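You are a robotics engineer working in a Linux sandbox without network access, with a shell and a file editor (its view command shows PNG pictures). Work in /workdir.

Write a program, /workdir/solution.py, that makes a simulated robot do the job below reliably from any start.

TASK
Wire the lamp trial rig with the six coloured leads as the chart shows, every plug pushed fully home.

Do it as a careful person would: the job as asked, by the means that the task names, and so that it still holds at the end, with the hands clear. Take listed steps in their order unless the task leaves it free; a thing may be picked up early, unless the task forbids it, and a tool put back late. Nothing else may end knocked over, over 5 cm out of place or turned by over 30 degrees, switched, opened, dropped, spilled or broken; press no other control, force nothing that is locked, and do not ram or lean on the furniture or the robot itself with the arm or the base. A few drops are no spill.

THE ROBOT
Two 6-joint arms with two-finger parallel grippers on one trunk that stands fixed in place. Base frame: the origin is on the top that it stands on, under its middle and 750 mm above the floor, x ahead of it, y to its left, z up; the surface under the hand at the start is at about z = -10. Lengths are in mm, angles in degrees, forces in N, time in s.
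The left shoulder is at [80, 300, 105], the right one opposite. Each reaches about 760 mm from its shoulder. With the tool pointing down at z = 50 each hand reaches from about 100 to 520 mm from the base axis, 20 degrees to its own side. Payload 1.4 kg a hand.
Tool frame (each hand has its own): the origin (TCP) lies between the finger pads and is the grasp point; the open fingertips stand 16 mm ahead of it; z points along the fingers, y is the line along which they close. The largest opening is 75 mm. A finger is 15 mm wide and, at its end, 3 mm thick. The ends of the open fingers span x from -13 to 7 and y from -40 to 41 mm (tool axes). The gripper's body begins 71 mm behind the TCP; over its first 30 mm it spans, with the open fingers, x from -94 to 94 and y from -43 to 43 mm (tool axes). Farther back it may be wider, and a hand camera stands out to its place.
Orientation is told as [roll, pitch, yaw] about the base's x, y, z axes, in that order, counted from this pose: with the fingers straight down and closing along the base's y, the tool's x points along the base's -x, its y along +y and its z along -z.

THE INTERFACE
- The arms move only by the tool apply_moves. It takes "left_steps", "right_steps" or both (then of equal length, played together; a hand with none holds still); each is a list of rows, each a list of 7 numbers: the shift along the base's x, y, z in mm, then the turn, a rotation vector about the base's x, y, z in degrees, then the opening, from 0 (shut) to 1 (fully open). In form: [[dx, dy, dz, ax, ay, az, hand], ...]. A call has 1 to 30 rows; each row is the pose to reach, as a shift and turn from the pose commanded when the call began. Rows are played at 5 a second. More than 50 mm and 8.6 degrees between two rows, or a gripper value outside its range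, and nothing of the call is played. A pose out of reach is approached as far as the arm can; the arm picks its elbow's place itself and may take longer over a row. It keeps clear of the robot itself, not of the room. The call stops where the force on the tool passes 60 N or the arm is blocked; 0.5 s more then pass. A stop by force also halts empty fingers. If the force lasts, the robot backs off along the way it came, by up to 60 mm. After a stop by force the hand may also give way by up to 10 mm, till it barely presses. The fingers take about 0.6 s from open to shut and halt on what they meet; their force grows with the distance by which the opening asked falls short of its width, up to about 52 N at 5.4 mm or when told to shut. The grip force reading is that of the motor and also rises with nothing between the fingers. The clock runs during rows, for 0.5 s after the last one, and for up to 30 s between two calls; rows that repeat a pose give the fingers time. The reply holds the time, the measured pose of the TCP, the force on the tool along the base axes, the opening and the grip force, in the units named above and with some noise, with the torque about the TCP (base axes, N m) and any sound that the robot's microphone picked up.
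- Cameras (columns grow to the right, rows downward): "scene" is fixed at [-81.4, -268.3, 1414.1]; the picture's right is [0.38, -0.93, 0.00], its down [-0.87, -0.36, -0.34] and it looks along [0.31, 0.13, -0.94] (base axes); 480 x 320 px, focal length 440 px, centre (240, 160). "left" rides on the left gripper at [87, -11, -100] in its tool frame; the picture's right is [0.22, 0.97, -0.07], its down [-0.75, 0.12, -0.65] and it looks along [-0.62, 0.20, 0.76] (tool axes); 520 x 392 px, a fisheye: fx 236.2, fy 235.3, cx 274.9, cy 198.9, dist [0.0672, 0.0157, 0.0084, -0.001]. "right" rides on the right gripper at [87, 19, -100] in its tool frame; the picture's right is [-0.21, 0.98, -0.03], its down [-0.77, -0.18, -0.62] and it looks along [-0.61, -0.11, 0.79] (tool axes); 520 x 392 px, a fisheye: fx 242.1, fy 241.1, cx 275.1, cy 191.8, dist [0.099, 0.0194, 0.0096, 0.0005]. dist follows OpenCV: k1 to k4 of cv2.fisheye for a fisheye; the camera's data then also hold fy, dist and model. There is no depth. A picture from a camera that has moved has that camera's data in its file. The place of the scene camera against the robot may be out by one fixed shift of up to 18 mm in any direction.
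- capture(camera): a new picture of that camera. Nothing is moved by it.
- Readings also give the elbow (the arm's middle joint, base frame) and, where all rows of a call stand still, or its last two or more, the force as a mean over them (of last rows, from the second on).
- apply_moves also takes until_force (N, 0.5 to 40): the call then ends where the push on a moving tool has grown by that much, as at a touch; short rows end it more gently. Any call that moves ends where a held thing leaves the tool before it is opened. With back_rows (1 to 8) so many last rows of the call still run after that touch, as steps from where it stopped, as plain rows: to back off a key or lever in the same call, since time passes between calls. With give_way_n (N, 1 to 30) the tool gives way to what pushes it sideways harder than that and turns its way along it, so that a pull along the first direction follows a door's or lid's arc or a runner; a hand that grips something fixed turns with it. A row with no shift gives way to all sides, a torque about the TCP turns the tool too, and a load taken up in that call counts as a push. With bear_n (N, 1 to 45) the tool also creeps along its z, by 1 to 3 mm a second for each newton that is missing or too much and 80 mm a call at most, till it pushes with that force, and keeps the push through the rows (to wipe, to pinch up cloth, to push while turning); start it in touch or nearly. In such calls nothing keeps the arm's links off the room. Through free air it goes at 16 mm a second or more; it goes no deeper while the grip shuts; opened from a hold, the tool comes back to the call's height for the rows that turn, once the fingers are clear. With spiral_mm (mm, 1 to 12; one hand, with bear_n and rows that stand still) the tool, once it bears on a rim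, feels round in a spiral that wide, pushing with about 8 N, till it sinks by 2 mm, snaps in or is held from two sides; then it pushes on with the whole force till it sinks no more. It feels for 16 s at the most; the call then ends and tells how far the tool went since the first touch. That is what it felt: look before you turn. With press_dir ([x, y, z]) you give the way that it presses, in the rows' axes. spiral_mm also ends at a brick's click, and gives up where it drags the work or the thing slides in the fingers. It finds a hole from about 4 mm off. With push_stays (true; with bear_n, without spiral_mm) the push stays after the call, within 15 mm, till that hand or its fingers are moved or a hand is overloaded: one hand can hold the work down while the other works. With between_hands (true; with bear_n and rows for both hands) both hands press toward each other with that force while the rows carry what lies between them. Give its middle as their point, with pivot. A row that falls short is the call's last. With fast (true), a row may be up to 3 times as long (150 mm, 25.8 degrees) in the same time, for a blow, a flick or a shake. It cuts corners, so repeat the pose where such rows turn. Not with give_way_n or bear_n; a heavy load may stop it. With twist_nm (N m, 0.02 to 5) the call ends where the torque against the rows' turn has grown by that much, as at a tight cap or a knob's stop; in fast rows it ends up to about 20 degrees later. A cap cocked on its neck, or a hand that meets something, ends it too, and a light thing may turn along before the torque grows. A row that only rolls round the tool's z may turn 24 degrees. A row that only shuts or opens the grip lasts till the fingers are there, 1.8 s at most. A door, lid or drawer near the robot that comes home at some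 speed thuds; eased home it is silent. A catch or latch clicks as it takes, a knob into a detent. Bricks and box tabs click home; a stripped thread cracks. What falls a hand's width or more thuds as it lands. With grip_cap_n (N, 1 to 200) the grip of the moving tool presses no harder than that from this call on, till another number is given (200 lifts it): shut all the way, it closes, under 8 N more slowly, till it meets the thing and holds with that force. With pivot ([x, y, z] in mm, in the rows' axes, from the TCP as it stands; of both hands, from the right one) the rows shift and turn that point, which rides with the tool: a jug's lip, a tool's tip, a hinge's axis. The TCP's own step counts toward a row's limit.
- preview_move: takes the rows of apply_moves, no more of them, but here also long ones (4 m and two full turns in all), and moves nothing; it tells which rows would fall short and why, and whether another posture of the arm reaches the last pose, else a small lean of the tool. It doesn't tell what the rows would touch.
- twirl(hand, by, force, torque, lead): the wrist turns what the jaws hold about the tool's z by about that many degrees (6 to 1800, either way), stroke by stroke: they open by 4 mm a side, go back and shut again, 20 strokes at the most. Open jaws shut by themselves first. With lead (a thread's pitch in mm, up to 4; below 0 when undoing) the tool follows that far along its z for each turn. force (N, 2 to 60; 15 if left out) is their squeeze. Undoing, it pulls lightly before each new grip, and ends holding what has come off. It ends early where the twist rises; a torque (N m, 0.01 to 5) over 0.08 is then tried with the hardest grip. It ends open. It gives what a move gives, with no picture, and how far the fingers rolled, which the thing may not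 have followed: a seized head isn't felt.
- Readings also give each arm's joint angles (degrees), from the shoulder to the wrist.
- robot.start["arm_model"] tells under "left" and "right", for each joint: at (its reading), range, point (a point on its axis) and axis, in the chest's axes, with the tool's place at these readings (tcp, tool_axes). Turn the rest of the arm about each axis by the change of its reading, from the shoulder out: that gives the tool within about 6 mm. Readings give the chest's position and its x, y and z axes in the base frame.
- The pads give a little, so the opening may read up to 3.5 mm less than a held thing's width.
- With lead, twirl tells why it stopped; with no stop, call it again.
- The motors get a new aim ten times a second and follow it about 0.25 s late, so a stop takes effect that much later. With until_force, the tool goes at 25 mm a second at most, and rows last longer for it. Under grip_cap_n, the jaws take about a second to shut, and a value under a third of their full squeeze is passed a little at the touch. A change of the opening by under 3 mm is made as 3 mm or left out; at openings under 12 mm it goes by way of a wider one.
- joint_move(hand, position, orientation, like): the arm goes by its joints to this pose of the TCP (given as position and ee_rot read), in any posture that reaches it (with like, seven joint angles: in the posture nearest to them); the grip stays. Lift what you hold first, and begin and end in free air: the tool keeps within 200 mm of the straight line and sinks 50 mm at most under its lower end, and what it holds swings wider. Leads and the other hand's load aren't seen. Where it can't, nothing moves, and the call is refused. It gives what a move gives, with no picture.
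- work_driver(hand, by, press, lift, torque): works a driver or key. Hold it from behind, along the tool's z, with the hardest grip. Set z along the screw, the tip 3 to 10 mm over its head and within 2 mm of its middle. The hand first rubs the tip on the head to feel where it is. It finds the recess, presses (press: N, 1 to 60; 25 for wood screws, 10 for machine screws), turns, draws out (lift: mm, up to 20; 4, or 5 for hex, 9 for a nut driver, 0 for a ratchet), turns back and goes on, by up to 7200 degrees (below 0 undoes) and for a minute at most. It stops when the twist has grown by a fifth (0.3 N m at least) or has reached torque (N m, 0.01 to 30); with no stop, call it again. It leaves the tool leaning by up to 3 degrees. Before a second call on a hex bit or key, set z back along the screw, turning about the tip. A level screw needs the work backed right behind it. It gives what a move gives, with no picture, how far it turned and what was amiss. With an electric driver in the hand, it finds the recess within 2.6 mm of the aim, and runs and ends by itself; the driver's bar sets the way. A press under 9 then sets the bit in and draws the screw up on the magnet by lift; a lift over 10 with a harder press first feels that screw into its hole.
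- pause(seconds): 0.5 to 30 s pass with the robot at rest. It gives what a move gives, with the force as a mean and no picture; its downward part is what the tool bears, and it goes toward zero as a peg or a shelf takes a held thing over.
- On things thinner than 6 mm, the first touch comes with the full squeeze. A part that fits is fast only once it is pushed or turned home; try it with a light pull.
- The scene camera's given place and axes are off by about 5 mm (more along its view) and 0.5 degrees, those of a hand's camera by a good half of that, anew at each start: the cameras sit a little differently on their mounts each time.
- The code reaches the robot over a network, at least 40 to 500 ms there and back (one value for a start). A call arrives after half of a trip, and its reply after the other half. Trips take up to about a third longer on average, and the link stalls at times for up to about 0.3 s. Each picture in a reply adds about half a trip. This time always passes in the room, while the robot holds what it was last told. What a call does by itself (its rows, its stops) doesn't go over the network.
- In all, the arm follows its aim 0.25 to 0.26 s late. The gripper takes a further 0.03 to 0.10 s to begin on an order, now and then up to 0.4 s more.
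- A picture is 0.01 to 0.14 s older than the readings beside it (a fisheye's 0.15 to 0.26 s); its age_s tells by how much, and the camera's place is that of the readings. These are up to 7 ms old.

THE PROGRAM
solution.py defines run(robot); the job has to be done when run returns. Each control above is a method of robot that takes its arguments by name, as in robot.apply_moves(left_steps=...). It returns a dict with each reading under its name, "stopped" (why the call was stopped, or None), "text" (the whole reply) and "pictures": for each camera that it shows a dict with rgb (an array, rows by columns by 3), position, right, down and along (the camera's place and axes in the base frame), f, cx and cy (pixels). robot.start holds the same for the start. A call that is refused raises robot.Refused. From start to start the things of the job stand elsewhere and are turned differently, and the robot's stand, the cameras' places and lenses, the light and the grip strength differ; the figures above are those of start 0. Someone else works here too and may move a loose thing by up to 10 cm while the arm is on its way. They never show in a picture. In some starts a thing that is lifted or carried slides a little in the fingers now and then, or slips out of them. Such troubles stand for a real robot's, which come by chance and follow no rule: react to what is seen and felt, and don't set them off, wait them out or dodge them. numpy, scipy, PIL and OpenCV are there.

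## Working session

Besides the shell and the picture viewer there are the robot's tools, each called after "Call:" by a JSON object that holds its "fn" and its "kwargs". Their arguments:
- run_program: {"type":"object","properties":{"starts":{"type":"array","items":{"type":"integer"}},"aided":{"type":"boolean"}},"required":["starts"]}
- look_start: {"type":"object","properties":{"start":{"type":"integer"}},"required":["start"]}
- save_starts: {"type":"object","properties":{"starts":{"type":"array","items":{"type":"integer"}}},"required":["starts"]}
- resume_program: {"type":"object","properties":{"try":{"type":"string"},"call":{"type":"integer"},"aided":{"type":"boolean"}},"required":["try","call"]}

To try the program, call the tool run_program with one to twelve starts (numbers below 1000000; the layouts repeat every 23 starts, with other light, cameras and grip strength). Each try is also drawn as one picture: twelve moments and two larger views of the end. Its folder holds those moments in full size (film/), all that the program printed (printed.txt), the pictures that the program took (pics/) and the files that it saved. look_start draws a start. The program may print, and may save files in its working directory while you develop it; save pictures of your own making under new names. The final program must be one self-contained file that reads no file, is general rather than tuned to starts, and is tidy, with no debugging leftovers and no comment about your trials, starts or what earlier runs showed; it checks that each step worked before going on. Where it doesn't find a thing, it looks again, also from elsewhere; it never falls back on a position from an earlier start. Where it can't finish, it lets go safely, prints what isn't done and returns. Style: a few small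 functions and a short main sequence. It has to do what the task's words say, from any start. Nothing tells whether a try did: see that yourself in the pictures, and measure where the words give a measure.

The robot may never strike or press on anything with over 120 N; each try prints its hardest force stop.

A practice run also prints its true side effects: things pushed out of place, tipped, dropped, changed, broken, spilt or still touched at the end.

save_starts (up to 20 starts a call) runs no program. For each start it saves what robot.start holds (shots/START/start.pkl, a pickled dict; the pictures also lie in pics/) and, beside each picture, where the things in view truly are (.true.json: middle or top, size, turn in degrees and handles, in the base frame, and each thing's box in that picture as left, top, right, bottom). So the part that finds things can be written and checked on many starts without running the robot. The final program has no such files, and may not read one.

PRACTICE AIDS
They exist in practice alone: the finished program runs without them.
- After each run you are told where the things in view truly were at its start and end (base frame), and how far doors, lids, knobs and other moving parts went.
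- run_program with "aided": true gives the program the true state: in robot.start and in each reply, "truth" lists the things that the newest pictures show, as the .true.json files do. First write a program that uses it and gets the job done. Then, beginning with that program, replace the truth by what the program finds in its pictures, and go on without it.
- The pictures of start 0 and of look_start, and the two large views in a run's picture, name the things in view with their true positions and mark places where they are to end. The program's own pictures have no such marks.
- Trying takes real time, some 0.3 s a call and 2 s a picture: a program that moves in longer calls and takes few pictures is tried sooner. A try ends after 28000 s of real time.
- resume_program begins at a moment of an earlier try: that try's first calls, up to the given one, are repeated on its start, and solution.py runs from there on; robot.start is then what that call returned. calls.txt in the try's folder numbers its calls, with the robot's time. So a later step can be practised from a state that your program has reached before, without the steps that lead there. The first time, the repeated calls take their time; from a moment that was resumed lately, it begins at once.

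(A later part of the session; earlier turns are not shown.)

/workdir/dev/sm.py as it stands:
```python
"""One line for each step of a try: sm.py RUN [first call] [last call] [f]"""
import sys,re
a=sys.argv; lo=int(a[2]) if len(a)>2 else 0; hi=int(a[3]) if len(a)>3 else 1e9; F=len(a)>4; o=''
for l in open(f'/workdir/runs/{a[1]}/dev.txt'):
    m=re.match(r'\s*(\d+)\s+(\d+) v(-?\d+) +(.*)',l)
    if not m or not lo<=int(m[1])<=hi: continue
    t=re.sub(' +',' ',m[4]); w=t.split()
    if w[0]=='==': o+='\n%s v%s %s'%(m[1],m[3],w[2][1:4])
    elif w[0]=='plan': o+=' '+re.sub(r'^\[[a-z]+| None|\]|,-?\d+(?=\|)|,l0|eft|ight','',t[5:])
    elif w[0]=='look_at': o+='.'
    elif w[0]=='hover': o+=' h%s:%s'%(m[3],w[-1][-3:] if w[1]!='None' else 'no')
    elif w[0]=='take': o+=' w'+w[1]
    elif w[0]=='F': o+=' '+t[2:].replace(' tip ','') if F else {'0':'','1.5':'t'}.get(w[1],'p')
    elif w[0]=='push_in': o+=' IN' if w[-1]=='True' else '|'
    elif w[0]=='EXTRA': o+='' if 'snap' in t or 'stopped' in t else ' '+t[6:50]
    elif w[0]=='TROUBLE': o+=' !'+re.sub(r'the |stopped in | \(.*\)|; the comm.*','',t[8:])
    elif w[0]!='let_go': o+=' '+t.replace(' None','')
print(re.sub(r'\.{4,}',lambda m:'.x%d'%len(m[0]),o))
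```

Call:
{"fn": "run_program", "kwargs": {"starts": [3,4], "aided": true}}

```text
start 3: the program ran to its end; ended at 1473 s after 717 calls; force stops 0; side effects: none; picture: runs/016_start3/film.png
truly, at the start (base frame, mm): brown rig lead middle [390.0, 204.0, -1.0]; brown lead plug middle [332.0, 308.0, 3.0], turned -118.0 degrees; brown lead plug middle [348.0, 75.0, 3.0], turned -31.0 degrees; black rig lead middle [176.0, 189.0, -1.0]; black lead plug middle [203.0, 338.0, 3.0], turned 171.0 degrees; black lead plug middle [153.0, 41.0, 3.0], turned -4.0 degrees; purple rig lead middle [243.0, 140.0, 0.0]; purple lead plug middle [151.0, 252.0, 3.0], turned -120.0 degrees; purple lead plug middle [304.0, 9.0, 2.0], turned 17.0 degrees; red rig lead middle [201.0, -310.0, -1.0]; red lead plug middle [196.0, -109.0, 2.0], turned -18.0 degrees; red lead plug middle [155.0, -504.0, 2.0], turned 146.0 degrees; yellow rig lead middle [377.0, -297.0, -1.0]; yellow lead plug middle [397.0, -152.0, 3.0], turned -33.0 degrees; yellow lead plug middle [384.0, -451.0, 3.0], turned 180.0 degrees; white rig lead middle [285.0, -252.0, -1.0]
truly, at the end (base frame, mm): brown rig lead middle [376.0, 397.0, -1.0]; brown lead plug middle [353.0, 537.0, 3.0], turned -164.0 degrees; brown lead plug middle [375.0, 253.0, 3.0], turned 3.0 degrees; black rig lead middle [306.0, 109.0, 12.0]; black lead plug middle [419.0, 171.0, 38.0], turned -58.0 degrees; black lead plug middle [333.0, 9.0, 3.0], turned -108.0 degrees; purple rig lead middle [346.0, 28.0, 19.0]; purple lead plug middle [419.0, 94.0, 38.0], turned -81.0 degrees; purple lead plug middle [419.0, -27.0, 38.0], turned 105.0 degrees; red rig lead middle [340.0, -219.0, 21.0]; red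 lead plug middle [419.0, -73.0, 38.0], turned -84.0 degrees; red lead plug middle [420.0, -355.0, 38.0], turned -91.0 degrees; yellow rig lead middle [346.0, -195.0, 24.0]; yellow lead plug middle [419.0, -113.0, 38.0], turned -82.0 degrees; yellow lead plug middle [420.0, -263.0, 38.0], turned -94.0 degrees; white rig lead middle [343.0, -304.0, 23.0]
not done: ['DRIVER IN', 'SUPPLY OUT', 'SURGE IN']

start 4: the program ran to its end; ended at 1173 s after 587 calls; force stops 0; side effects: none; picture: runs/016_start4/film.png
truly, at the start (base frame, mm): brown rig lead middle [339.0, 50.0, -4.0]; brown lead plug middle [313.0, 195.0, 0.0], turned -162.0 degrees; brown lead plug middle [358.0, -95.0, 0.0], turned 7.0 degrees; black rig lead middle [272.0, 163.0, -4.0]; black lead plug middle [336.0, 306.0, 0.0], turned -21.0 degrees; purple rig lead middle [238.0, 136.0, -3.0]; purple lead plug middle [197.0, 272.0, 0.0], turned -157.0 degrees; red rig lead middle [150.0, -285.0, -3.0]; red lead plug middle [258.0, -142.0, 0.0], turned -74.0 degrees; red lead plug middle [156.0, -477.0, 0.0], turned 178.0 degrees; yellow rig lead middle [335.0, -386.0, -4.0]; yellow lead plug middle [327.0, -230.0, 0.0], turned 180.0 degrees; yellow lead plug middle [338.0, -541.0, 0.0], turned -12.0 degrees; white rig lead middle [191.0, -271.0, -4.0]; white lead plug middle [193.0, -463.0, 0.0], turned 153.0 degrees
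truly, at the end (base frame, mm): brown rig lead middle [313.0, 183.0, 28.0]; brown lead plug middle [394.0, 228.0, 37.0], turned 89.0 degrees; brown lead plug middle [391.0, 139.0, 36.0], turned -94.0 degrees; black rig lead middle [310.0, 18.0, 24.0]; black lead plug middle [389.0, 98.0, 36.0], turned -78.0 degrees; black lead plug middle [384.0, -57.0, 36.0], turned 102.0 degrees; purple rig lead middle [270.0, -18.0, 9.0]; purple lead plug middle [387.0, 20.0, 36.0], turned 78.0 degrees; purple lead plug middle [270.0, -118.0, 0.0], turned -133.0 degrees; red rig lead middle [300.0, -288.0, 12.0]; red lead plug middle [381.0, -147.0, 36.0], turned 81.0 degrees; red lead plug middle [372.0, -429.0, 36.0], turned -95.0 degrees; yellow rig lead middle [301.0, -266.0, 19.0]; yellow lead plug middle [380.0, -188.0, 36.0], turned 50.0 degrees; yellow lead plug middle [375.0, -336.0, 36.0], turned -99.0 degrees; white rig lead middle [296.0, -376.0, 17.0]
not done: ['DRIVER DIM']
```

```bash
cd /workdir && ls && ls src dev && wc -l src/* && python3 dev/sm.py 016_start3
```

```text
dev
pics
runs
shots
solution.py
src
start0
v
dev:
build.sh
cal0.pkl
cal23.pkl
cam.py
crop.py
det.pkl
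e2.py
e3.py
e4.py
e5.py
e6.py
e7.py
e8.py
e9.py
ed.py
fake.py
fitkin.py
front.png
hook.py
kin.py
lib.py
mont.py
pnp_truth.py
rigmeasure.py
rigs.pkl
sfm.py
sm.py
t.py
t_cal.py
t_cal2.py
t_cal3.py
t_col.py
t_det.py
t_dim.py
t_f.py
t_held.py
t_lay.py
t_o.py
t_p.py
t_plan.py
t_plan2.py
t_spot.py

src:
a_geometry.py
b_rig.py
c_plugs.py
d_arm.py
e_cell.py
f_plan.py
g_task.py
  174 src/a_geometry.py
  142 src/b_rig.py
  129 src/c_plugs.py
  159 src/d_arm.py
  158 src/e_cell.py
   94 src/f_plan.py
  203 src/g_task.py
 1059 total

53 v23 bro (321,327|154) 0.98 SUPPLY OUT l(t-20)F (328,557|112) h24:.93 w12.4 lay
64 v24 bro... (329,557|114) 0.96 SUPPLY OUT l(t40) h28:no
73 v28 bro. (329,560|113) 0.97 SUPPLY OUT l(t40) h30:no
77 v30 bro. (329,559|113) 0.97 SUPPLY OUT l(t40) h32:no
81 v32 bro. (329,559|113) 0.97 SUPPLY OUT l(t40) h34:no
85 v34 bro. (329,560|113) 0.97 SUPPLY OUT l(t40) h36:no
89 v36 bro. (329,560|113) 0.96 SUPPLY OUT l(t40) h38:no
93 v38 bro. (329,560|113) 0.97 SUPPLY OUT l(t40) h40:no
97 v40 bro. (329,559|113) 0.96 SUPPLY OUT l(t40) h42:no
101 v42 bro. (329,559|112) 0.97 SUPPLY OUT l(t40) h44:no
105 v44 pur (309,26|-70) 0.99 DRIVER DIM l(t35) h45:.94 w12.4 held(-0.2,-0.2,0)pppp IN
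131 v52 pur... (204,151|123) 0.95 DUSK OUT r(t35) h56:.95 w12.4 held(0.2,-1.3,-0)p|p|p|p| !pin didn't meet DUSK OUT
200 v78 pur. (323,167|57) 0.96 DUSK OUT l(t35) h80:.94 w12.4 held(-0.2,-0.3,-0)pppp IN
226 v86 bla (193,352|89) 0.85 SURGE OUT l(t35) h87:.85 w12.4 held(0.2,-0.3,-0)pppp IN
246 v91 bla.x23 (158,51|-135) 0.79 DRIVER IN l(t35) h110:.87 w12.4 held(0.5,-0.5,-0)pp| !pin didn't meet DRIVER IN
326 v123 bla.x4 (340,28|-29) 0.84 DRIVER IN l(t35) h128:no
336 v128 bla. (337,26|-30) 0.81 DRIVER IN l(t35) h130:no
340 v130 bla.x24 (338,27|-29) 0.78 DRIVER IN l(t35) h151:no
387 v151 bla... (336,25|-28) 0.84 DRIVER IN l(t35) h154:no
393 v154 bla.. (337,26|-30) 0.82 DRIVER IN l(t35) h156:no
397 v156 bla.x22 !black plug can't be reached
437 v174 bla. (336,26|-31) 0.81 DRIVER IN l(t35) h176:no
443 v176 bla. (337,26|-29) 0.84 DRIVER IN l(t35) h178:no
447 v178 yel (408,-129|58) 0.98 DRIVER 2 r(t40) h179:.94 w12.4 held(0.8,0.0,-0)ppppp|ppppp|p|p|pppp IN
515 v199 yel.x4 (376,-343|-69) 0.95 WARM IN r(t35) h204:.95 w12.4 held(0.0,-1.0,0)ppp IN
544 v209 whi (302,-34|69) 0.97 DRIVER 3 r(t35) h210:.96 w12.4 held(0.2,-1.2,0)pppp IN
566 v215 whi. (317,-461|-70) 0.96 AMBER IN r(t35) h217:.91 w12.4 held(0.2,-0.6,1)ppp IN
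589 v222 red (209,-97|75) 0.99 DRIVER 1 r(t35) h223:.96 w12.4 held(0.5,-1.5,-0)pp|ppppp|p|p|p| !plug didn't go into DRIVER 1
653 v243 red.. (348,-48|8) 0.99 DRIVER 1 r(t35) h246:.94 w12.4 held(0.2,-1.5,-0)p|p|pppp IN
693 v256 red. (211,-370|-110) 1.00 COOL IN r(t35) h258:.95 w12.4 held(0.0,-2.3,0)pppp IN end ['DRIVER IN', 'SUPPLY OUT', 'SURGE IN'] real 1417
```

```bash
cd /workdir && cat src/a_geometry.py src/b_rig.py src/c_plugs.py
```

```text
"""Wires the lamp trial rig. Lengths are in mm, angles in degrees; poses are 4 x 4 matrices."""
import itertools
import math
from collections import namedtuple
from contextlib import suppress

import cv2
import numpy as np
from scipy.interpolate import interp1d
from scipy.optimize import least_squares
from scipy.spatial.distance import cdist
from scipy.spatial.transform import Rotation

# ---------------------------------------------------------------- geometry

X, Y, Z = np.eye(3)


def frame(position=(0, 0, 0), axes=np.eye(3)):
    pose = np.eye(4)
    pose[:3, :3], pose[:3, 3] = axes, position
    return pose


def turn(axis, angle):
    """The pose that turns about x (0), y (1) or z (2)."""
    i, j = (axis + 1) % 3, (axis + 2) % 3
    pose = np.eye(4)
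    pose[i, i] = pose[j, j] = math.cos(math.radians(angle))
    pose[j, i] = math.sin(math.radians(angle))
    pose[i, j] = -pose[j, i]
    return pose


def nudge(six):
    return frame(six[:3]) @ turn(2, six[5]) @ turn(1, six[4]) @ turn(0, six[3])


def apply(pose, points):
    return np.asarray(points) @ pose[:3, :3].T + pose[:3, 3]


inv = np.linalg.inv


def length(vectors):
    return np.linalg.norm(vectors, axis=-1)


def unit(vectors):
    return vectors / (length(vectors)[..., None] + 1e-9)


def heading(vector):
    return math.degrees(math.atan2(vector[1], vector[0]))


def level(headings):
    angles = np.radians(headings)
    return np.stack([np.cos(angles), np.sin(angles), 0 * angles], -1)


def grid(*axes):
    return np.stack(np.meshgrid(*axes, indexing="ij"), -1)


def box(pose, low, high, rounding=0):
    """A box, grown to all sides by rounding."""
    return inv(pose @ frame(np.add(low, high) / 2)), np.subtract(high, low) / 2, rounding


def box_distance(boxes, points):
    """From each point to the nearest box; below 0 inside."""
    beyond = np.array([abs(apply(into, points)) - half for into, half, _ in boxes])
    distances = length(np.maximum(beyond, 0)) + np.minimum(beyond.max(-1), 0)
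    return (distances.T - [rounding for _, _, rounding in boxes]).T.min(0)


def ball_gap(these, those):
    return (cdist(these[:, :3], those[:, :3]) - these[:, 3:] - those[:, 3]).min()


class View:
    """A picture together with the pose of the camera that took it."""

    def __init__(self, picture):
        self.rgb = picture["rgb"]
        axes = np.array([picture[key] for key in ("right", "down", "along")]).T
        self.pose = frame(picture["position"], Rotation.from_matrix(axes).as_matrix())
        self.focal = np.array([picture["f"], picture.get("fy", picture["f"])])
        self.centre = np.array([picture["cx"], picture["cy"]]) - 0.5
        self.fisheye = picture.get("dist") if picture.get("model") == "fisheye" else None

    def pixels(self, points):
        local = apply(inv(self.pose), points)
        off_axis = length(local[..., :2]) + 1e-9
        angle = np.minimum(np.arctan2(off_axis, local[..., 2]), 1.5)
        if self.fisheye is None:
            radius = np.tan(angle)
        else:
            radius = angle * np.polyval([*self.fisheye[::-1], 1], angle ** 2)
        return self.centre + self.focal * local[..., :2] * (radius / off_axis)[..., None]

    def sample(self, image, points):
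        """The image's values at a 2-d array of points in the room; 0 outside the picture."""
        return cv2.remap(image, self.pixels(points).astype(np.float32), None, cv2.INTER_LINEAR)


# ---------------------------------------------------------------- the arms' build

# Joints: base yaw, shoulder, elbow, wrist pitch, wrist yaw, roll; all counted as on the right arm.
FEET = {"left": np.array([60., 300, 0]), "right": np.array([60., -300, 0])}
UPPER_ARM, FOREARM, WRIST, HAND = (0, 0, 264), (245, 0, 60), (74, 0, 0), (44, 0, 166.3)
SHOULDER = (20, 0, 105)


def links(joints):
    """Poses of shoulder, elbow, wrist pitch joint, wrist centre and tool, from the arm's foot."""
    shoulder = turn(2, joints[0]) @ frame(SHOULDER)
    elbow = shoulder @ turn(1, joints[1]) @ frame(UPPER_ARM)
    pitch = elbow @ turn(1, joints[2] - 90) @ frame(FOREARM)
    wrist = pitch @ turn(1, joints[3]) @ frame(WRIST)
    tool = wrist @ turn(2, joints[4]) @ turn(0, joints[5]) @ turn(1, 90) @ frame(HAND)
    return np.array([shoulder, elbow, pitch, wrist, tool])


def joints_for(tool):
    """The joint angles that put the tool at this pose from the arm's foot, or None."""
    x, y, z = tool[:3, 3] - tool[:3, :3] @ HAND
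    yaw = heading((x, y))
    hand = turn(2, -yaw) @ tool @ turn(1, -90)
    pitch = math.atan2(-hand[2, 0], hand[0, 0])
    ahead = math.hypot(x, y) - SHOULDER[0] - WRIST[0] * math.cos(pitch)
    above = z - SHOULDER[2] + WRIST[0] * math.sin(pitch)
    upper, fore = UPPER_ARM[2], math.hypot(*FOREARM)
    cosine = (ahead ** 2 + above ** 2 - upper ** 2 - fore ** 2) / (2 * upper * fore)
    if abs(cosine) > 1:
        return None
    bend = math.acos(cosine)
    shoulder = math.atan2(ahead, above) - math.atan2(fore * math.sin(bend), upper + fore * cosine)
    elbow = bend + math.atan2(FOREARM[2], FOREARM[0])
    return np.degrees([math.radians(yaw), shoulder, elbow, pitch + math.pi / 2 - shoulder - elbow,
                       math.asin(np.clip(hand[1, 0], -1, 1)), math.atan2(-hand[1, 2], hand[1, 1])])


def levers(joints, point):
    """How a point of the tool moves with each joint, in mm per radian."""
    shoulder, elbow, pitch, wrist, tool = links(joints)
    axes = [Z, shoulder[:3, 1], elbow[:3, 1], pitch[:3, 1], wrist[:3, 2], tool[:3, 2]]
    pivots = np.array([np.eye(4), shoulder, elbow, pitch, wrist, wrist])[:, :3, 3]
    return np.cross(axes, apply(tool, point) - pivots)


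def hand_balls():
    """Balls (x, y, z, radius) that outline the fingers, the gripper's body and the camera."""
    balls = [(-44, 0, -130, 40), (-44, 0, -166, 42), (87, 12, -103, 22), (87, -12, -103, 22), (45, 0, -105, 20)]
    for z, front, side in ((11, -3, 14), (-8, -20, 20), (-29, -38, 28), (-44, -56, 36), (-60, -92, 30)):
        balls += [(x, y, z, 3) for x in (4, front) for y in (-side, side)]
    balls += [(-44 + 44 * x, 38 * y, z, 6) for x, y, _ in level(np.arange(0, 360, 30)) for z in (-77, -100)]
    return np.array(balls)


HAND_BALLS = hand_balls()
LINK_RADII = [50, 36, 36, 36, 36, 44] + [40] * 6


def arm_balls(foot, joints):
    """Balls that outline upper arm, forearm and hand, in that order."""
    shoulder, elbow, pitch, _, tool = foot @ links(joints)
    centres = [np.linspace(shoulder[:3, 3], elbow[:3, 3], 6),
               np.linspace(apply(elbow, (60, 0, FOREARM[2])), pitch[:3, 3], 6), apply(tool, HAND_BALLS[:, :3])]
    return np.c_[np.vstack(centres), np.r_[LINK_RADII, HAND_BALLS[:, 3]]]


# ---------------------------------------------------------------- the rig

# The rig's axes: to the right along its front, into the sockets, up; from the middle of the sockets' row.
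MODULES = {  # middle, width, depth, top, colour
    "SUPPLY": (-374.6, 85, 85, 77, (55, 95, 150)), "SURGE": (-264.7, 85, 60, 45, (180, 165, 45)),
    "DUSK": (-166.5, 63, 60, 45, (115, 120, 130)), "DRIVER": (-1.4, 214, 70, 45, (185, 185, 190)),
    "WARM": (190.8, 67, 85, 45, (185, 185, 185)), "COOL": (282.8, 67, 85, 45, (185, 185, 185)),
    "AMBER": (374.8, 67, 85, 45, (185, 185, 185))}
SOCKETS = {"SUPPLY OUT": 0, "SURGE IN": -20, "SURGE OUT": 20, "DUSK OUT": 0,  # from the module's middle
           "DRIVER IN": -84, "DRIVER DIM": -44, "DRIVER 1": 2, "DRIVER 2": 42, "DRIVER 3": 82,
           "WARM IN": 0, "COOL IN": 0, "AMBER IN": 0}
WORD_SIZES = {"OUT": (30.5, 10.5), "IN": (15.5, 13), "DIM": (29.5, 12.5), "1": (5.5, 13.5),
              "2": (9, 12), "3": (8.5, 11.5), "SUPPLY": (53, 10), "SURGE": (53, 10.5),
              "DUSK": (49.5, 12.5), "DRIVER": (53, 10), "WARM": (53, 12.5), "COOL": (52.5, 13),
              "AMBER": (53, 10.5)}
SOCKET_HEIGHT, PLATE = 35, 6.5
FINE = 0.5  # mm per pixel of a flattened view of the rig's front


def word_image(word):
    canvas = np.zeros((120, 100 * len(word)), np.uint8)
    cv2.putText(canvas, word, (15, 90), cv2.FONT_HERSHEY_SIMPLEX, 3, 255, 12)
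    x, y, w, h = cv2.boundingRect(canvas)
    size = [round(side / FINE) for side in WORD_SIZES[word]]
    return cv2.resize(canvas[y:y + h, x:x + w], size, interpolation=cv2.INTER_AREA) / 255


def front_marks():
    """Of each hole and word on the rig's front: its module's middle, its place from there, its look."""
    steps = np.arange(-4.5, 4.6, FINE)
    marks = [(module, (0, 0, 34.5), word_image(module)) for module in MODULES]
    for name, across in SOCKETS.items():
        module, word = name.split()
        marks += [(module, (across - 1.3 * (word == "1"), 0, 16.1), word_image(word))]
    marks = [(module, place, look if module == "SUPPLY" else -look) for module, place, look in marks]
    marks += [(name.split()[0], (across, 0, 0), -1. * (length(grid(steps, steps)) < 3.3)) for name, across in SOCKETS.items()]
    return [(MODULES[module][0] * X, np.array(place), cv2.GaussianBlur(np.pad(look, 5).astype(np.float32), (0, 0), 1.8))
            for module, place, look in marks]


MARKS = front_marks()


class Rig(namedtuple("Rig", "pose size")):
    """size: how large the modules are against their listed measures."""

    def points(self, middles, places):
        return apply(self.pose, middles + self.size * np.asarray(places))

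    def socket(self, name):
        """The mouth of a socket, with the axes of a plug that points into it."""
        return self.pose @ frame((MODULES[name.split()[0]][0] + self.size * SOCKETS[name]) * X) @ turn(2, 90)

    def bench(self):
        return self.pose[2, 3] - self.size * SOCKET_HEIGHT - PLATE

    def boxes(self):
        """The modules, the dusk sensor, the plate under them and the chart behind."""
        parts = [(middle, (-width / 2, 0, -50), (width / 2, depth, top)) for middle, width, depth, top, _ in MODULES.values()]
        parts += [(MODULES["DUSK"][0], (-18, 10, 0), (18, 50, 67)), (0, (-440, -10, -50), (440, 95, -SOCKET_HEIGHT))]
        return [box(self.pose @ frame(middle * X), *self.size * np.array(corners)) for middle, *corners in parts] + [
            box(self.pose @ frame(111 * Y) @ turn(0, -19), (-215, -3, -50), (245, 40, 440))]


def rig_at(x, y, z, yaw, size):
    return Rig(frame((x, y, z)) @ turn(2, yaw - 90), size)


def tints(rgb):
    """Brightness and two hues, on a scale on which a change of the light is only a shift."""
    mix = np.array([[.2, .2, .2], [1, 1, -2], [-2, 2, 0]], np.float32)
    return np.log(np.asarray(rgb, np.float32) + 15) @ mix.T


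def colour_sketch():
    """Points on and around the rig, with their colours."""
    dots = []
    for middle, width, depth, top, colour in MODULES.values():
        for across in middle + np.linspace(-.3, .3, 3) * width:
            dots += [((across, .25 * depth, top), colour), ((across, .75 * depth, top), colour),
                     ((across, 0, -12), colour)]
    dots += [((across, back, -SOCKET_HEIGHT), (45, 45, 45)) for across in (-320, -120, 123, 138, 237, 329)
             for back in (5, 25)]
    dots += [((across, back, -SOCKET_HEIGHT - PLATE), (95, 135, 130)) for across in range(-400, 401, 50)
             for back in (-30, -60)]
    dots += [((across, back, -SOCKET_HEIGHT - PLATE), (95, 135, 130)) for across in (-480, 480) for back in (-20, 20)]
    return np.array([place for place, _ in dots]), tints([colour for _, colour in dots])


def spot_rig(views):
    """A first guess of the rig's place, where its colours agree best with all the pictures."""
    places, wanted = colour_sketch()
    images = [np.dstack([cv2.GaussianBlur(tints(view.rgb), (0, 0), 1.5), np.ones(view.rgb.shape[:2], np.float32)])
              for view in views]

    def agreement(origins, yaw):
        points = origins[:, None] + apply(turn(2, yaw - 90), places)
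        total = 0
        for view, image in zip(views, images):
            sampled = view.sample(image, points)
            seen = sampled[..., 3:] > .99
            count = seen.sum(1, keepdims=True) + 1e-6
            found, sought = ((part - (part * seen).sum(1, keepdims=True) / count) * seen
                             for part in (sampled[..., :3], wanted))
            spread = np.sqrt(((found ** 2).sum((1, 2)) + 5) * ((sought ** 2).sum((1, 2)) + 5))
            total = total + (found * sought).sum((1, 2)) / spread * count.ravel()
        return total.max(), *origins[total.argmax()], yaw

    origins = grid(np.arange(150, 700, 15.), np.arange(-450, 450, 15.), [35]).reshape(-1, 3)
    _, x, y, z, yaw = max(agreement(origins, yaw) for yaw in range(-75, 76, 3))
    origins = grid(x + np.arange(-20, 21, 4), y + np.arange(-20, 21, 4), [z]).reshape(-1, 3)
    return rig_at(*max(agreement(origins, yaw + by) for by in range(-3, 4))[1:], 1)


def peak(scores):
    """The highest score and its place, between the pixels, from the middle of the array."""
    i, j = np.unravel_index(scores[1:-1, 1:-1].argmax(), np.subtract(scores.shape, 2))
    near = scores[i:i + 3, j:j + 3]
    if near.max() > near[1, 1]:
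        return 0, np.zeros(2)
    between = [(line[0] - line[2]) / (2 * (line[0] - 2 * line[1] + line[2]) - 1e-9) for line in (near[:, 1], near[1])]
    return near[1, 1], np.array([i + 1, j + 1]) + between - (np.array(scores.shape) - 1) / 2


def find_marks(view, rig, reach):
    """The marks seen within reach of where they are expected: module's middle, place, and ray from the camera."""
    grey = cv2.cvtColor(view.rgb, cv2.COLOR_RGB2GRAY).astype(np.float32)
    eye = apply(inv(rig.pose), view.pose[:3, 3])
    found = []
    for middle, place, look in MARKS:
        distance = length(eye - middle - place)
        if -eye[1] < distance * max(.35, distance / 560):
            continue
        rows, columns = (np.arange(n + round(2 * reach / FINE)) * FINE for n in look.shape)
        window = rig.points(middle, place + grid(rows.mean() - rows, [0], columns - columns.mean())[:, 0, :, ::-1])
        score, (down, right) = peak(cv2.matchTemplate(view.sample(grey, window), look, cv2.TM_CCOEFF_NORMED))
        if score > (0.88 if place[2] == 0 else 0.75):
            seen = rig.points(middle, place + FINE * np.array([right, 0, -down]))
            found.append((middle, place, unit(apply(inv(view.pose), seen))))
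    return np.array(found).reshape(-1, 3, 3)


# ---------------------------------------------------------------- seeing plugs

# A plug's axes: toward its pin, to the left, up; from the middle of its body.
RADIUS, HALF_BODY, PIN = 6.5, 12.2, 9
TIP = frame((HALF_BODY + PIN) * X)
Plug = namedtuple("Plug", "colour pose score")
LEAD_TINTS = {"brown": (-.22, .92, -1.1), "black": (-.5, .1, -.38), "purple": (-.08, -.8, -1.1),  # against the bench
              "red": (-.28, 1.25, -2.3), "yellow": (0, 2.35, -.84), "white": (.3, .22, -.43)}
LIKELY, SURE = .62, .8  # scores of a plug
MAP_STEP = 2
BENCH_MAP = grid(np.arange(-200., 720, MAP_STEP), np.arange(-850., 850, MAP_STEP), [0])[:, :, 0]


def apart(plug, other):
    return length((plug.pose - other.pose)[:3, 3])


def on_map(image, points):
    cells = np.clip(((points - BENCH_MAP[0, 0])[..., :2] / MAP_STEP).round(), 0, np.subtract(image.shape, 1)).astype(int)
    return image[cells[..., 0], cells[..., 1]]


def outline(grow):
    """Points round a plug's body as it is seen: along it, beside it, toward the end's visible rim."""
    radius, half = RADIUS + grow, HALF_BODY + grow
    arc = np.radians([20, 45, 70, 90, 110, 135, 160])
    front = np.c_[np.full(7, half), radius * np.cos(arc), radius * np.sin(arc)]
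    sides = grid(np.linspace(-10, 10, 4), [-radius, radius], [0]).reshape(-1, 3)
    return np.vstack([front, -front[[0, 1, 5, 6]], sides])


def sample_plugs(view, image, centres, axes, points):
    """The image's values at such points, for many guesses of a plug."""
    sight = centres - view.pose[:3, 3]
    beside = unit(np.cross(axes, sight))
    rim = np.cross(axes, beside) * np.sign((axes * sight).sum(-1, keepdims=True))
    return view.sample(image, centres[:, None] + points @ np.stack([axes, beside, rim], 1))


def fit_lying_plug(view, image, colour, ground, centre):
    """The pose, near centre and at its height, at which a plug of this colour best explains the image."""
    likeness = 1 / (1 + ((length(image - colour) + .02) / (length(image - ground) + .02)) ** 4)
    parts = [(outline(-1.2), .6), (outline(-4), .4), (outline(1.2), -.6), (outline(3.5), -.4),
             (np.outer([-18, -22, -26, -30, -34], X), .3), (np.outer([20, 25, 29, 33], X), -.3)]
    points = np.vstack([part for part, _ in parts])
    weights = np.concatenate([np.full(len(part), weight / len(part) / 1.3) for part, weight in parts])
    best = np.r_[centre, 0]
    for shifts, turns in ((np.arange(-12, 13, 2), np.arange(-180, 180, 20)),
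                          (np.arange(-2, 2.1, 1), np.arange(-12, 13, 4)),
                          (np.arange(-.6, .7, .3), np.arange(-2, 3))):
        guesses = best + grid(shifts, shifts, [0], turns).reshape(-1, 4)
        scores = sample_plugs(view, likeness, guesses[:, :3], level(guesses[:, 3]), points) @ weights
        best = guesses[scores.argmax()]
    return frame(best[:3]) @ turn(2, best[3]), scores.max()


def sample_outline(view, image, pose, grow):
    return sample_plugs(view, image, pose[None, :3, 3], pose[None, :3, 0], outline(grow))[0]


def colour_name(contrast):
    miss, name = min((length(contrast - strength * np.array(tint)), name)
                     for name, tint in LEAD_TINTS.items() for strength in np.arange(.65, 1.3, .05))
    return name if miss < .5 * length(contrast) > .13 else None


def see_held(views, tip):
    """The pose of the held plug's tip in the tool's axes, by the edges of its body's two ends."""
    images = [cv2.GaussianBlur(tints(view.rgb) * np.float32([2, .5, .5]), (0, 0), .6) for view in views]
    body, radius = tip @ inv(TIP), views[-1].opening / 2 + .3
    ups = np.arange(-10, 10.1, .25)
    shifts = grid([0], np.arange(-1.5, 1.6, .25), ups)[0]

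    def edge(end, angles):
        inner, outer = (shifts.reshape(-1, 1, 3) + end * X + level(angles)[:, ::-1] * (radius + by) for by in (-.5, .5))
        steps = [view.sample(image, apply(view.tool @ body, inner)) - view.sample(image, apply(view.tool @ body, outer))
                 for view, image in zip(views, images)]
        return (length(steps) / (length(steps) + .15)).mean((0, 2)).reshape(shifts.shape[:2])

    rear, front = edge(-HALF_BODY, range(0, 360, 12)), edge(HALF_BODY, range(-50, 51, 10))
    scores = rear[:, :, None] + .5 * front[:, None] - .001 * ups[:, None] ** 2 - .015 * abs(ups[:, None] - ups)
    side, low, high = np.unravel_index(scores.argmax(), scores.shape)
    pitch = heading((2 * HALF_BODY, ups[low] - ups[high]))
    return body @ frame((shifts[side, low] + shifts[side, high]) / 2) @ turn(1, pitch) @ TIP


def gripper_mask(view):
    """255 where the picture shows the room, 0 where it shows the camera's own gripper or nothing."""
    mask = np.where(cv2.blur(view.rgb, (9, 9)).max(-1) > 8, 255, 0).astype(np.uint8)
    half = view.opening / 2
    finger = np.array([(7, half, 16), (7, half + 4, 16), (7, half + 14, -20), (7, half + 27, -50),
                       (7, half + 27, -70), (7, half, -70), (-58, half, -42)])
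    body = (level(range(0, 360, 15)) * 55 + [[[-44, 0, -62]], [[-44, 0, -150]]]).reshape(-1, 3)
    for part in (finger, finger * (1, -1, 1), body):
        cv2.fillConvexPoly(mask, cv2.convexHull(view.pixels(apply(view.tool, part)).astype(np.int32)), 0)
    return mask


def in_sight(view, plane, boxes):
    """Which points of the bench's map the picture shows, near enough and with nothing before them."""
    eye, height = view.pose[:3, 3], plane[0, 0, 2]
    seen = view.sample(gripper_mask(view), plane)
    for into, half, rounding in boxes:
        corners = apply(inv(into), grid(*np.outer(half + rounding, (-1, 1))).reshape(-1, 3))
        stretch = (eye[2] - height) / np.maximum(eye[2] - corners[:, 2:], 10)
        shadow = ((eye + (corners - eye) * stretch) - plane[0, 0])[:, 1::-1] / MAP_STEP
        cv2.fillConvexPoly(seen, cv2.convexHull(shadow.astype(np.int32)), 0)
    return (seen > 250) & (length(plane - eye) < min(2.6 * (eye[2] - height), 380))


def find_plugs(view, plane, seen):
    """The plugs that lie on the bench, and a map of how unlike the bare bench each point looks."""
    image, flat = tints(view.rgb), cv2.medianBlur(view.sample(view.rgb, plane), 3)
    around = cv2.blur(flat * (1. * seen[..., None]), (45, 45)) / (cv2.blur(1. * seen, (45, 45))[..., None] + 1e-6)
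    flat[~seen] = around[~seen]
    bench = tints(cv2.medianBlur(flat, 41))
    contrast = length(tints(flat) - bench)
    thick = cv2.GaussianBlur(cv2.erode(contrast, np.ones((3, 3))), (0, 0), 2.5)
    plugs = []
    for i, j in np.argwhere((thick == cv2.dilate(thick, np.ones((9, 9)))) & (thick > .12) & seen):
        colour = tints(np.median(flat[max(i - 2, 0):i + 3, max(j - 2, 0):j + 3], (0, 1)))
        pose, _ = fit_lying_plug(view, image, colour, bench[i, j], plane[i, j])
        colour, shadow = (np.median(sample_outline(view, image, pose, grow), 0) for grow in (-4, 2.5))
        name = colour_name(colour - bench[i, j])
        if name and np.mean(sample_outline(view, gripper_mask(view), pose, 2.5) > 0) > .85:
            plugs.append(Plug(name, *fit_lying_plug(view, image, colour, shadow, pose[:3, 3])))
    return [plug for plug in plugs if plug.score > LIKELY and on_map(seen, plug.pose[:3, 3])], contrast
```

```bash
cd /workdir && cat src/d_arm.py src/e_cell.py
```

```text
# ---------------------------------------------------------------- moving an arm

LOWEST, HIGHEST = np.array([[-143, -80, 22, -85, -85, -115], [143, 110, 168, 85, 85, 115]])
STICTION = np.array([.2, .45, .6, .7, .5, .35])  # how far each joint comes to rest short of its aim
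STIFFNESS = np.radians([80, 80, 80, 10, 10, 10]) * 1000  # N mm per degree
HAND_WEIGHT_AT = (-30, 0, -105)
FULL_OPENING = 75
# Spread of: joint zeros, camera mount, foot pose, sag per metre of lever, play.
ERROR_SPREAD = np.array([[2, 2, 2, 2, 2, 2], [3, 3, 3, .3, .3, .3], [3, 3, 3, 1, 1, .1],
                         [.1, 1, 1, 5, 5, 5], [.2, .05, .05, .1, .1, .1]])


class Trouble(Exception):
    """A step did not work out."""


def rows_needed(path, shift, angle):
    """For each step of a path of joint angles, if the tool goes by this shift or angle in a row."""
    tools = np.array([links(joints)[-1] for joints in path])
    steps = inv(tools[:-1]) @ tools[1:]
    turns = np.degrees(Rotation.from_matrix(steps[:, :3, :3]).magnitude())
    return np.max([length(steps[:, :3, 3]) / shift, turns / angle, abs(np.diff(path, axis=0)).max(1) / (1.5 * angle)], 0)


class Arm:
    """Joint angles are those of the motors; poses are where the tool truly is."""

    def __init__(self, robot, name):
        self.robot, self.name, self.reply = robot, name, robot.start
        self.errors = np.zeros_like(ERROR_SPREAD)
        self.mount = inv(self.read_pose()) @ View(robot.start["pictures"][name]).pose
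        self.joints = self.aim = joints_for(frame(-FEET[name]) @ self.read_pose())
        self.play = np.zeros(6)
        self.opening = FULL_OPENING
        self.aim_is_known = False
        self.heard = ""
        self.tip = None  # pose of the held plug's tip in the tool's axes
        self.parked = np.array([40 * np.sign(FEET[name][1]), -25, 125, 65, 0, 0])

    def reading(self, key):
        return np.array(self.reply[f"{self.name}_{key}"])

    def read_pose(self):
        return nudge([*self.reading("position"), *self.reading("ee_rot")]) @ turn(1, 180)

    def note(self, read_pose):
        joints = joints_for(frame(-FEET[self.name]) @ read_pose)
        self.play = np.clip(self.play + (joints - self.joints) / .15, -1, 1)
        self.joints = joints

    def foot(self):
        return frame(FEET[self.name]) @ nudge(self.errors[2])

    def bias(self, joints):
        return self.errors[0] + self.errors[3] * levers(joints, HAND_WEIGHT_AT)[:, 2] / 1000

    def pose_at(self, joints, play=0):
        return self.foot() @ links(joints + self.bias(joints) + self.errors[4] * play)[-1]

    def pose(self):
        return self.pose_at(self.joints, self.play)

    def balls(self, joints):
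        balls = arm_balls(self.foot(), joints + self.errors[0])
        if self.tip is None:
            return balls
        return np.vstack([balls, [*(self.pose_at(joints) @ self.tip)[:3, 3], RADIUS]])

    def solve(self, pose, margin=0):
        """The joint angles for a pose, or None if it is out of reach."""
        joints = joints_for(inv(self.foot()) @ pose)
        if joints is None:
            return None
        joints = joints - self.bias(joints)
        return joints if np.all((LOWEST + margin < joints) & (joints < HIGHEST - margin)) else None

    def reach(self, pose):
        joints = self.solve(pose, margin=-3)
        if joints is None:
            raise Trouble(f"the {self.name} arm can't reach")
        return joints

    def place_view(self, view):
        view.tool = self.pose_at(view.joints, view.play)
        view.pose = view.tool @ self.mount @ nudge(self.errors[1])
        return view

    def look(self):
        view = View(self.robot.capture(camera=self.name)["pictures"][self.name])
        self.note(view.pose @ inv(self.mount))
        view.arm, view.joints, view.play, view.opening = self, self.joints, self.play, self.reading("width")
        return self.place_view(view)

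    def play_aims(self, aims):
        """Gives the motors these joint angles as their aims, one for each row; long steps take more rows."""
        corners = np.array([self.aim, *aims])
        aims = np.vstack([np.linspace(start, end, int(rows) + 2)[1:] for start, end, rows
                          in zip(corners, corners[1:], rows_needed(corners, 45, 8))])
        for part in np.split(aims, range(30, len(aims), 30)):
            start, tools = links(self.aim)[-1], np.array([links(aim)[-1] for aim in part])
            turns = Rotation.from_matrix(tools[:, :3, :3] @ start[:3, :3].T).as_rotvec(degrees=True)
            rows = np.c_[tools[:, :3, 3] - start[:3, 3], turns, np.full(len(part), self.opening / FULL_OPENING)]
            self.reply = self.robot.apply_moves(**{f"{self.name}_steps": rows.tolist()})
            self.note(self.read_pose())
            self.aim = part[-1]
            self.heard += str(self.reply.get("heard", ""))
            if self.reply["stopped"] or "out of reach" in self.reply["text"]:
                self.aim, self.aim_is_known = self.joints, False
                raise Trouble(f"the {self.name} arm stopped: {self.reply['stopped'] or 'out of reach'}")

    def follow(self, path, rest=3):
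        """Goes along a list of joint angles, aiming beyond each by what the friction takes."""
        aims, last, lead = [], self.joints, self.aim - self.joints
        for joints in path:
            moving = abs(joints - last) > .1
            lead = np.where(moving, (STICTION - self.errors[4]) * np.sign(joints - last), np.clip(lead, -STICTION, STICTION))
            last = np.where(moving, joints, last)
            aims.append(joints + lead)
        self.play_aims(aims + aims[-1:] * rest)

    def arc(self, goal, bulge, step):
        """A path to these joint angles whose middle lies by bulge beside the straight way, or None."""
        between = (self.joints + goal) / 2
        ends = self.pose()[:3, 3], self.pose_at(goal)[:3, 3]
        via = sum(ends) / 2 + bulge
        middle = self.solve(frame(via, self.pose_at(between)[:3, :3]), margin=-3)
        if middle is None:
            return None
        shares = np.linspace(0, 1, 21)[:, None]
        path = self.joints + shares * (goal - self.joints) + 4 * shares * (1 - shares) * (middle - between)
        path = np.clip(path, LOWEST - 3, HIGHEST + 3)
        rows = np.r_[0, np.cumsum(rows_needed(path, step, 6))]
        return interp1d(rows, path, axis=0)(np.linspace(0, rows[-1], int(rows[-1]) + 2)[1:])

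    def slide(self, pose, step=15, rest=3):
        """A short straight move."""
        goal = self.reach(pose)
        path = self.arc(goal, 0, step)
        self.follow(np.linspace(self.joints, goal, 12) if path is None else path, rest)

    def press(self, mouth, rows):
        """Each row is a place of the plug's tip from the mouth, and the force with which it shall push in."""
        postures = [(self.reach(mouth @ frame(place) @ inv(self.tip)), force) for *place, force in rows]
        self.play_aims([joints + levers(joints, self.tip[:3, 3]) @ mouth[:3, 0] * force / STIFFNESS
                        for joints, force in postures])

    def grip(self, opening):
        self.opening = opening
        self.play_aims([self.aim] * 3)

    def renew_aim(self):
        """Rows count from the last aim; a move by joints to where the arm stands makes that known."""
        tool = frame(FEET[self.name]) @ links(self.joints)[-1] @ turn(1, 180)
        angles = Rotation.from_matrix(tool[:3, :3]).as_euler("xyz", degrees=True)
        self.reply = self.robot.joint_move(hand=self.name, position=tool[:3, 3].tolist(), orientation=angles.tolist())
        self.aim, self.aim_is_known = self.joints, True
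        self.note(self.read_pose())


# ---------------------------------------------------------------- the work place

FLOOR = 25  # height over the bench that is left to the leads
OPEN = 27  # opening of the fingers around a plug
STAND = [box(frame(), -20 * Z, 32 * Z, 54), box(frame(), 0 * Z, 95 * Z, 32), box(frame(), -40 * X, 1400 * Z, 18)]
STAND += [box(frame(foot), (-44, -110, -20), (44, 110, 3)) for foot in FEET.values()]
STAND += [box(frame(foot), 0 * Z, 70 * Z, 33) for foot in FEET.values()]


class Cell:
    """The two arms, the rig, and what is known to be in its sockets."""

    def __init__(self, robot):
        self.arms = [Arm(robot, name) for name in FEET]
        self.filled, self.hints = set(), {}
        self.plugs, self.clutter = [], np.full(BENCH_MAP.shape[:2], .2)
        self.margin = 30
        self.random = np.random.default_rng(0)
        self.rig = spot_rig([View(picture) for picture in robot.start["pictures"].values()])

    def note_bench(self, view):
        """Renews the list of loose plugs and the map of clutter; tells which points were seen well."""
        plane = BENCH_MAP + (self.rig.bench() + RADIUS) * Z
        seen = in_sight(view, plane, self.obstacles())
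        well_seen = cv2.erode(seen.astype(np.uint8), np.ones((19, 19))) > 0
        if well_seen.any():
            found, contrast = find_plugs(view, plane, seen)
            self.clutter[seen] = contrast[seen] > .25
            earlier = [plug for plug in self.plugs
                       if not on_map(well_seen, plug.pose[:3, 3]) or any(apart(plug, new) < 6 for new in found)]
            self.plugs = []
            for plug in sorted(found + earlier, key=lambda plug: -plug.score):
                if all(apart(plug, kept) > (22 if plug.colour == kept.colour else 10) for kept in self.plugs):
                    self.plugs.append(plug)
        return well_seen

    def obstacles(self):
        return self.rig.boxes() + STAND + [box(self.rig.socket(name), -34 * X, 0 * X, 8) for name in self.filled]

    def other(self, arm):
        return self.arms[1 - self.arms.index(arm)]

    def clearance(self, arm, path, floor=FLOOR):
        """The gap between the arm and everything else, for each posture of a path."""
        balls = np.array([arm.balls(joints) for joints in path])
        centres, radii = balls[:, 3:, :3], balls[:, 3:, 3]
        fixed = box_distance(self.obstacles(), centres)
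        other = self.other(arm).balls(self.other(arm).parked)
        return np.minimum((np.minimum(fixed, centres[..., 2] - self.rig.bench() - floor) - radii).min(1),
                          [min(ball_gap(each, other) - 35, ball_gap(each[len(LINK_RADII):], each[:6])) for each in balls])

    def fits(self, arm, pose, gap, floor=FLOOR):
        """The joint angles for a pose at which the arm keeps clear, or None."""
        joints = arm.solve(pose)
        return joints if joints is not None and self.clearance(arm, [joints], floor) >= gap else None

    def route(self, arm, goal, step):
        """The least bent way that keeps the margin, or gains it soon if it starts or ends closer."""
        first, last = self.clearance(arm, [arm.joints, goal]) - 2
        tried = []
        for size in np.linspace(0, 200, 150):
            path = arm.arc(goal, size * unit(self.random.normal(size=3) + Z / 2), step)
            if path is not None:
                gain = 3 * np.arange(len(path))
                wanted = np.minimum(np.minimum(first + gain, last + gain[::-1]), self.margin)
                tried.append(((wanted - self.clearance(arm, path)).max(), size, path))
                if tried[-1][0] <= 0:
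                    break
        if not tried or min(tried)[0] > self.margin / 2:
            raise Trouble(f"no free way for the {arm.name} arm")
        return min(tried)[2]

    def travel(self, arm, goal, step=35, rest=3):
        """Only one arm is out at a time."""
        if goal is not arm.parked:
            self.park(self.other(arm))
        arm.follow(self.route(arm, goal, step), rest)
        if not arm.aim_is_known:
            arm.renew_aim()

    def park(self, arm):
        if abs(arm.joints - arm.parked).max() > 5:
            self.travel(arm, arm.parked, rest=0)


# ---------------------------------------------------------------- measuring the rig and the arms

def softened(misses, scale):
    """Residuals in which those far beyond scale count for little."""
    size = length(misses)[:, None] / scale + 1e-9
    return (misses / scale * np.sqrt(np.log1p(size ** 2)) / size).ravel()


def mark_misses(view, rig, marks):
    return (unit(apply(inv(view.pose), rig.points(marks[:, 0], marks[:, 1]))) - marks[:, 2]) * view.focal[0]


def viewpoints(cell, arm, count):
    """Postures, as unlike as can be, from which the arm's camera sees the rig's front."""
    found = []
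    for _ in range(3000):
        across, back, up, swing, tilt = cell.random.uniform((-450, -240, 30, -95, -10), (450, -70, 120, 95, 40))
        pose = cell.rig.pose @ frame((across, back, up)) @ turn(2, 90 + swing) @ turn(1, 180 - tilt)
        if len(found) < 150 and abs(across - 1.5 * swing) < 430 and length(pose[:2, 3] - FEET[arm.name][:2]) < 500:
            joints = cell.fits(arm, pose, gap=35)
            found += [] if joints is None else [joints]
    chosen = found[:1]
    while len(chosen) < min(count, len(found)):
        chosen.append(found[cdist(found, chosen).min(1).argmax()])
    return sorted(chosen, key=lambda joints: joints[5] - joints[0])


def fit_errors(cell, views, tolerance):
    """Finds the rig's place and size and the arms' errors that best explain the marks in all these views."""
    spread = np.r_[50, 50, 15, 5, .04, ERROR_SPREAD.ravel(), ERROR_SPREAD.ravel()]
    expected = np.r_[cell.rig.pose[:3, 3], heading(cell.rig.pose[:, 1]), 1, np.zeros(2 * ERROR_SPREAD.size)]

    def residuals(numbers):
        cell.rig = rig_at(*numbers[:5])
        for arm, errors in zip(cell.arms, numbers[5:].reshape(2, -1, 6)):
            arm.errors = errors.copy()
        misses = np.vstack([mark_misses(view.arm.place_view(view), cell.rig, view.marks) for view in views])
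        return np.r_[softened(misses, tolerance), (numbers - expected) / spread]

    start = np.r_[expected[:4], cell.rig.size, np.ravel([arm.errors for arm in cell.arms])]
    residuals(least_squares(residuals, start, x_scale=spread, max_nfev=7).x)


def calibrate(cell):
    views = []
    for arm in cell.arms:
        arm.opening = OPEN
        cell.park(arm)
        for joints in viewpoints(cell, arm, 12):
            cell.travel(arm, joints)
            views.append(arm.look())
    for reach, tolerance in ((30, 8), (15, 3), (5, 1)):
        for view in views:
            view.marks = find_marks(view, cell.rig, reach)
        fit_errors(cell, views, tolerance)
    cell.margin = 15
    for view in views:
        cell.note_bench(view)


def see_socket(cell, view, name):
    """Where a socket is against the hand, by the marks around it."""
    marks = find_marks(view, cell.rig, 12)

    def rig(six):
        return Rig(view.tool @ nudge(six) @ inv(view.tool) @ cell.rig.pose, cell.rig.size)

    def residuals(six):
        return np.r_[softened(mark_misses(view, rig(six), marks), .7), six / (4, 4, 4, .5, .5, .5)]

    return rig(least_squares(residuals, np.zeros(6)).x).socket(name)
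```

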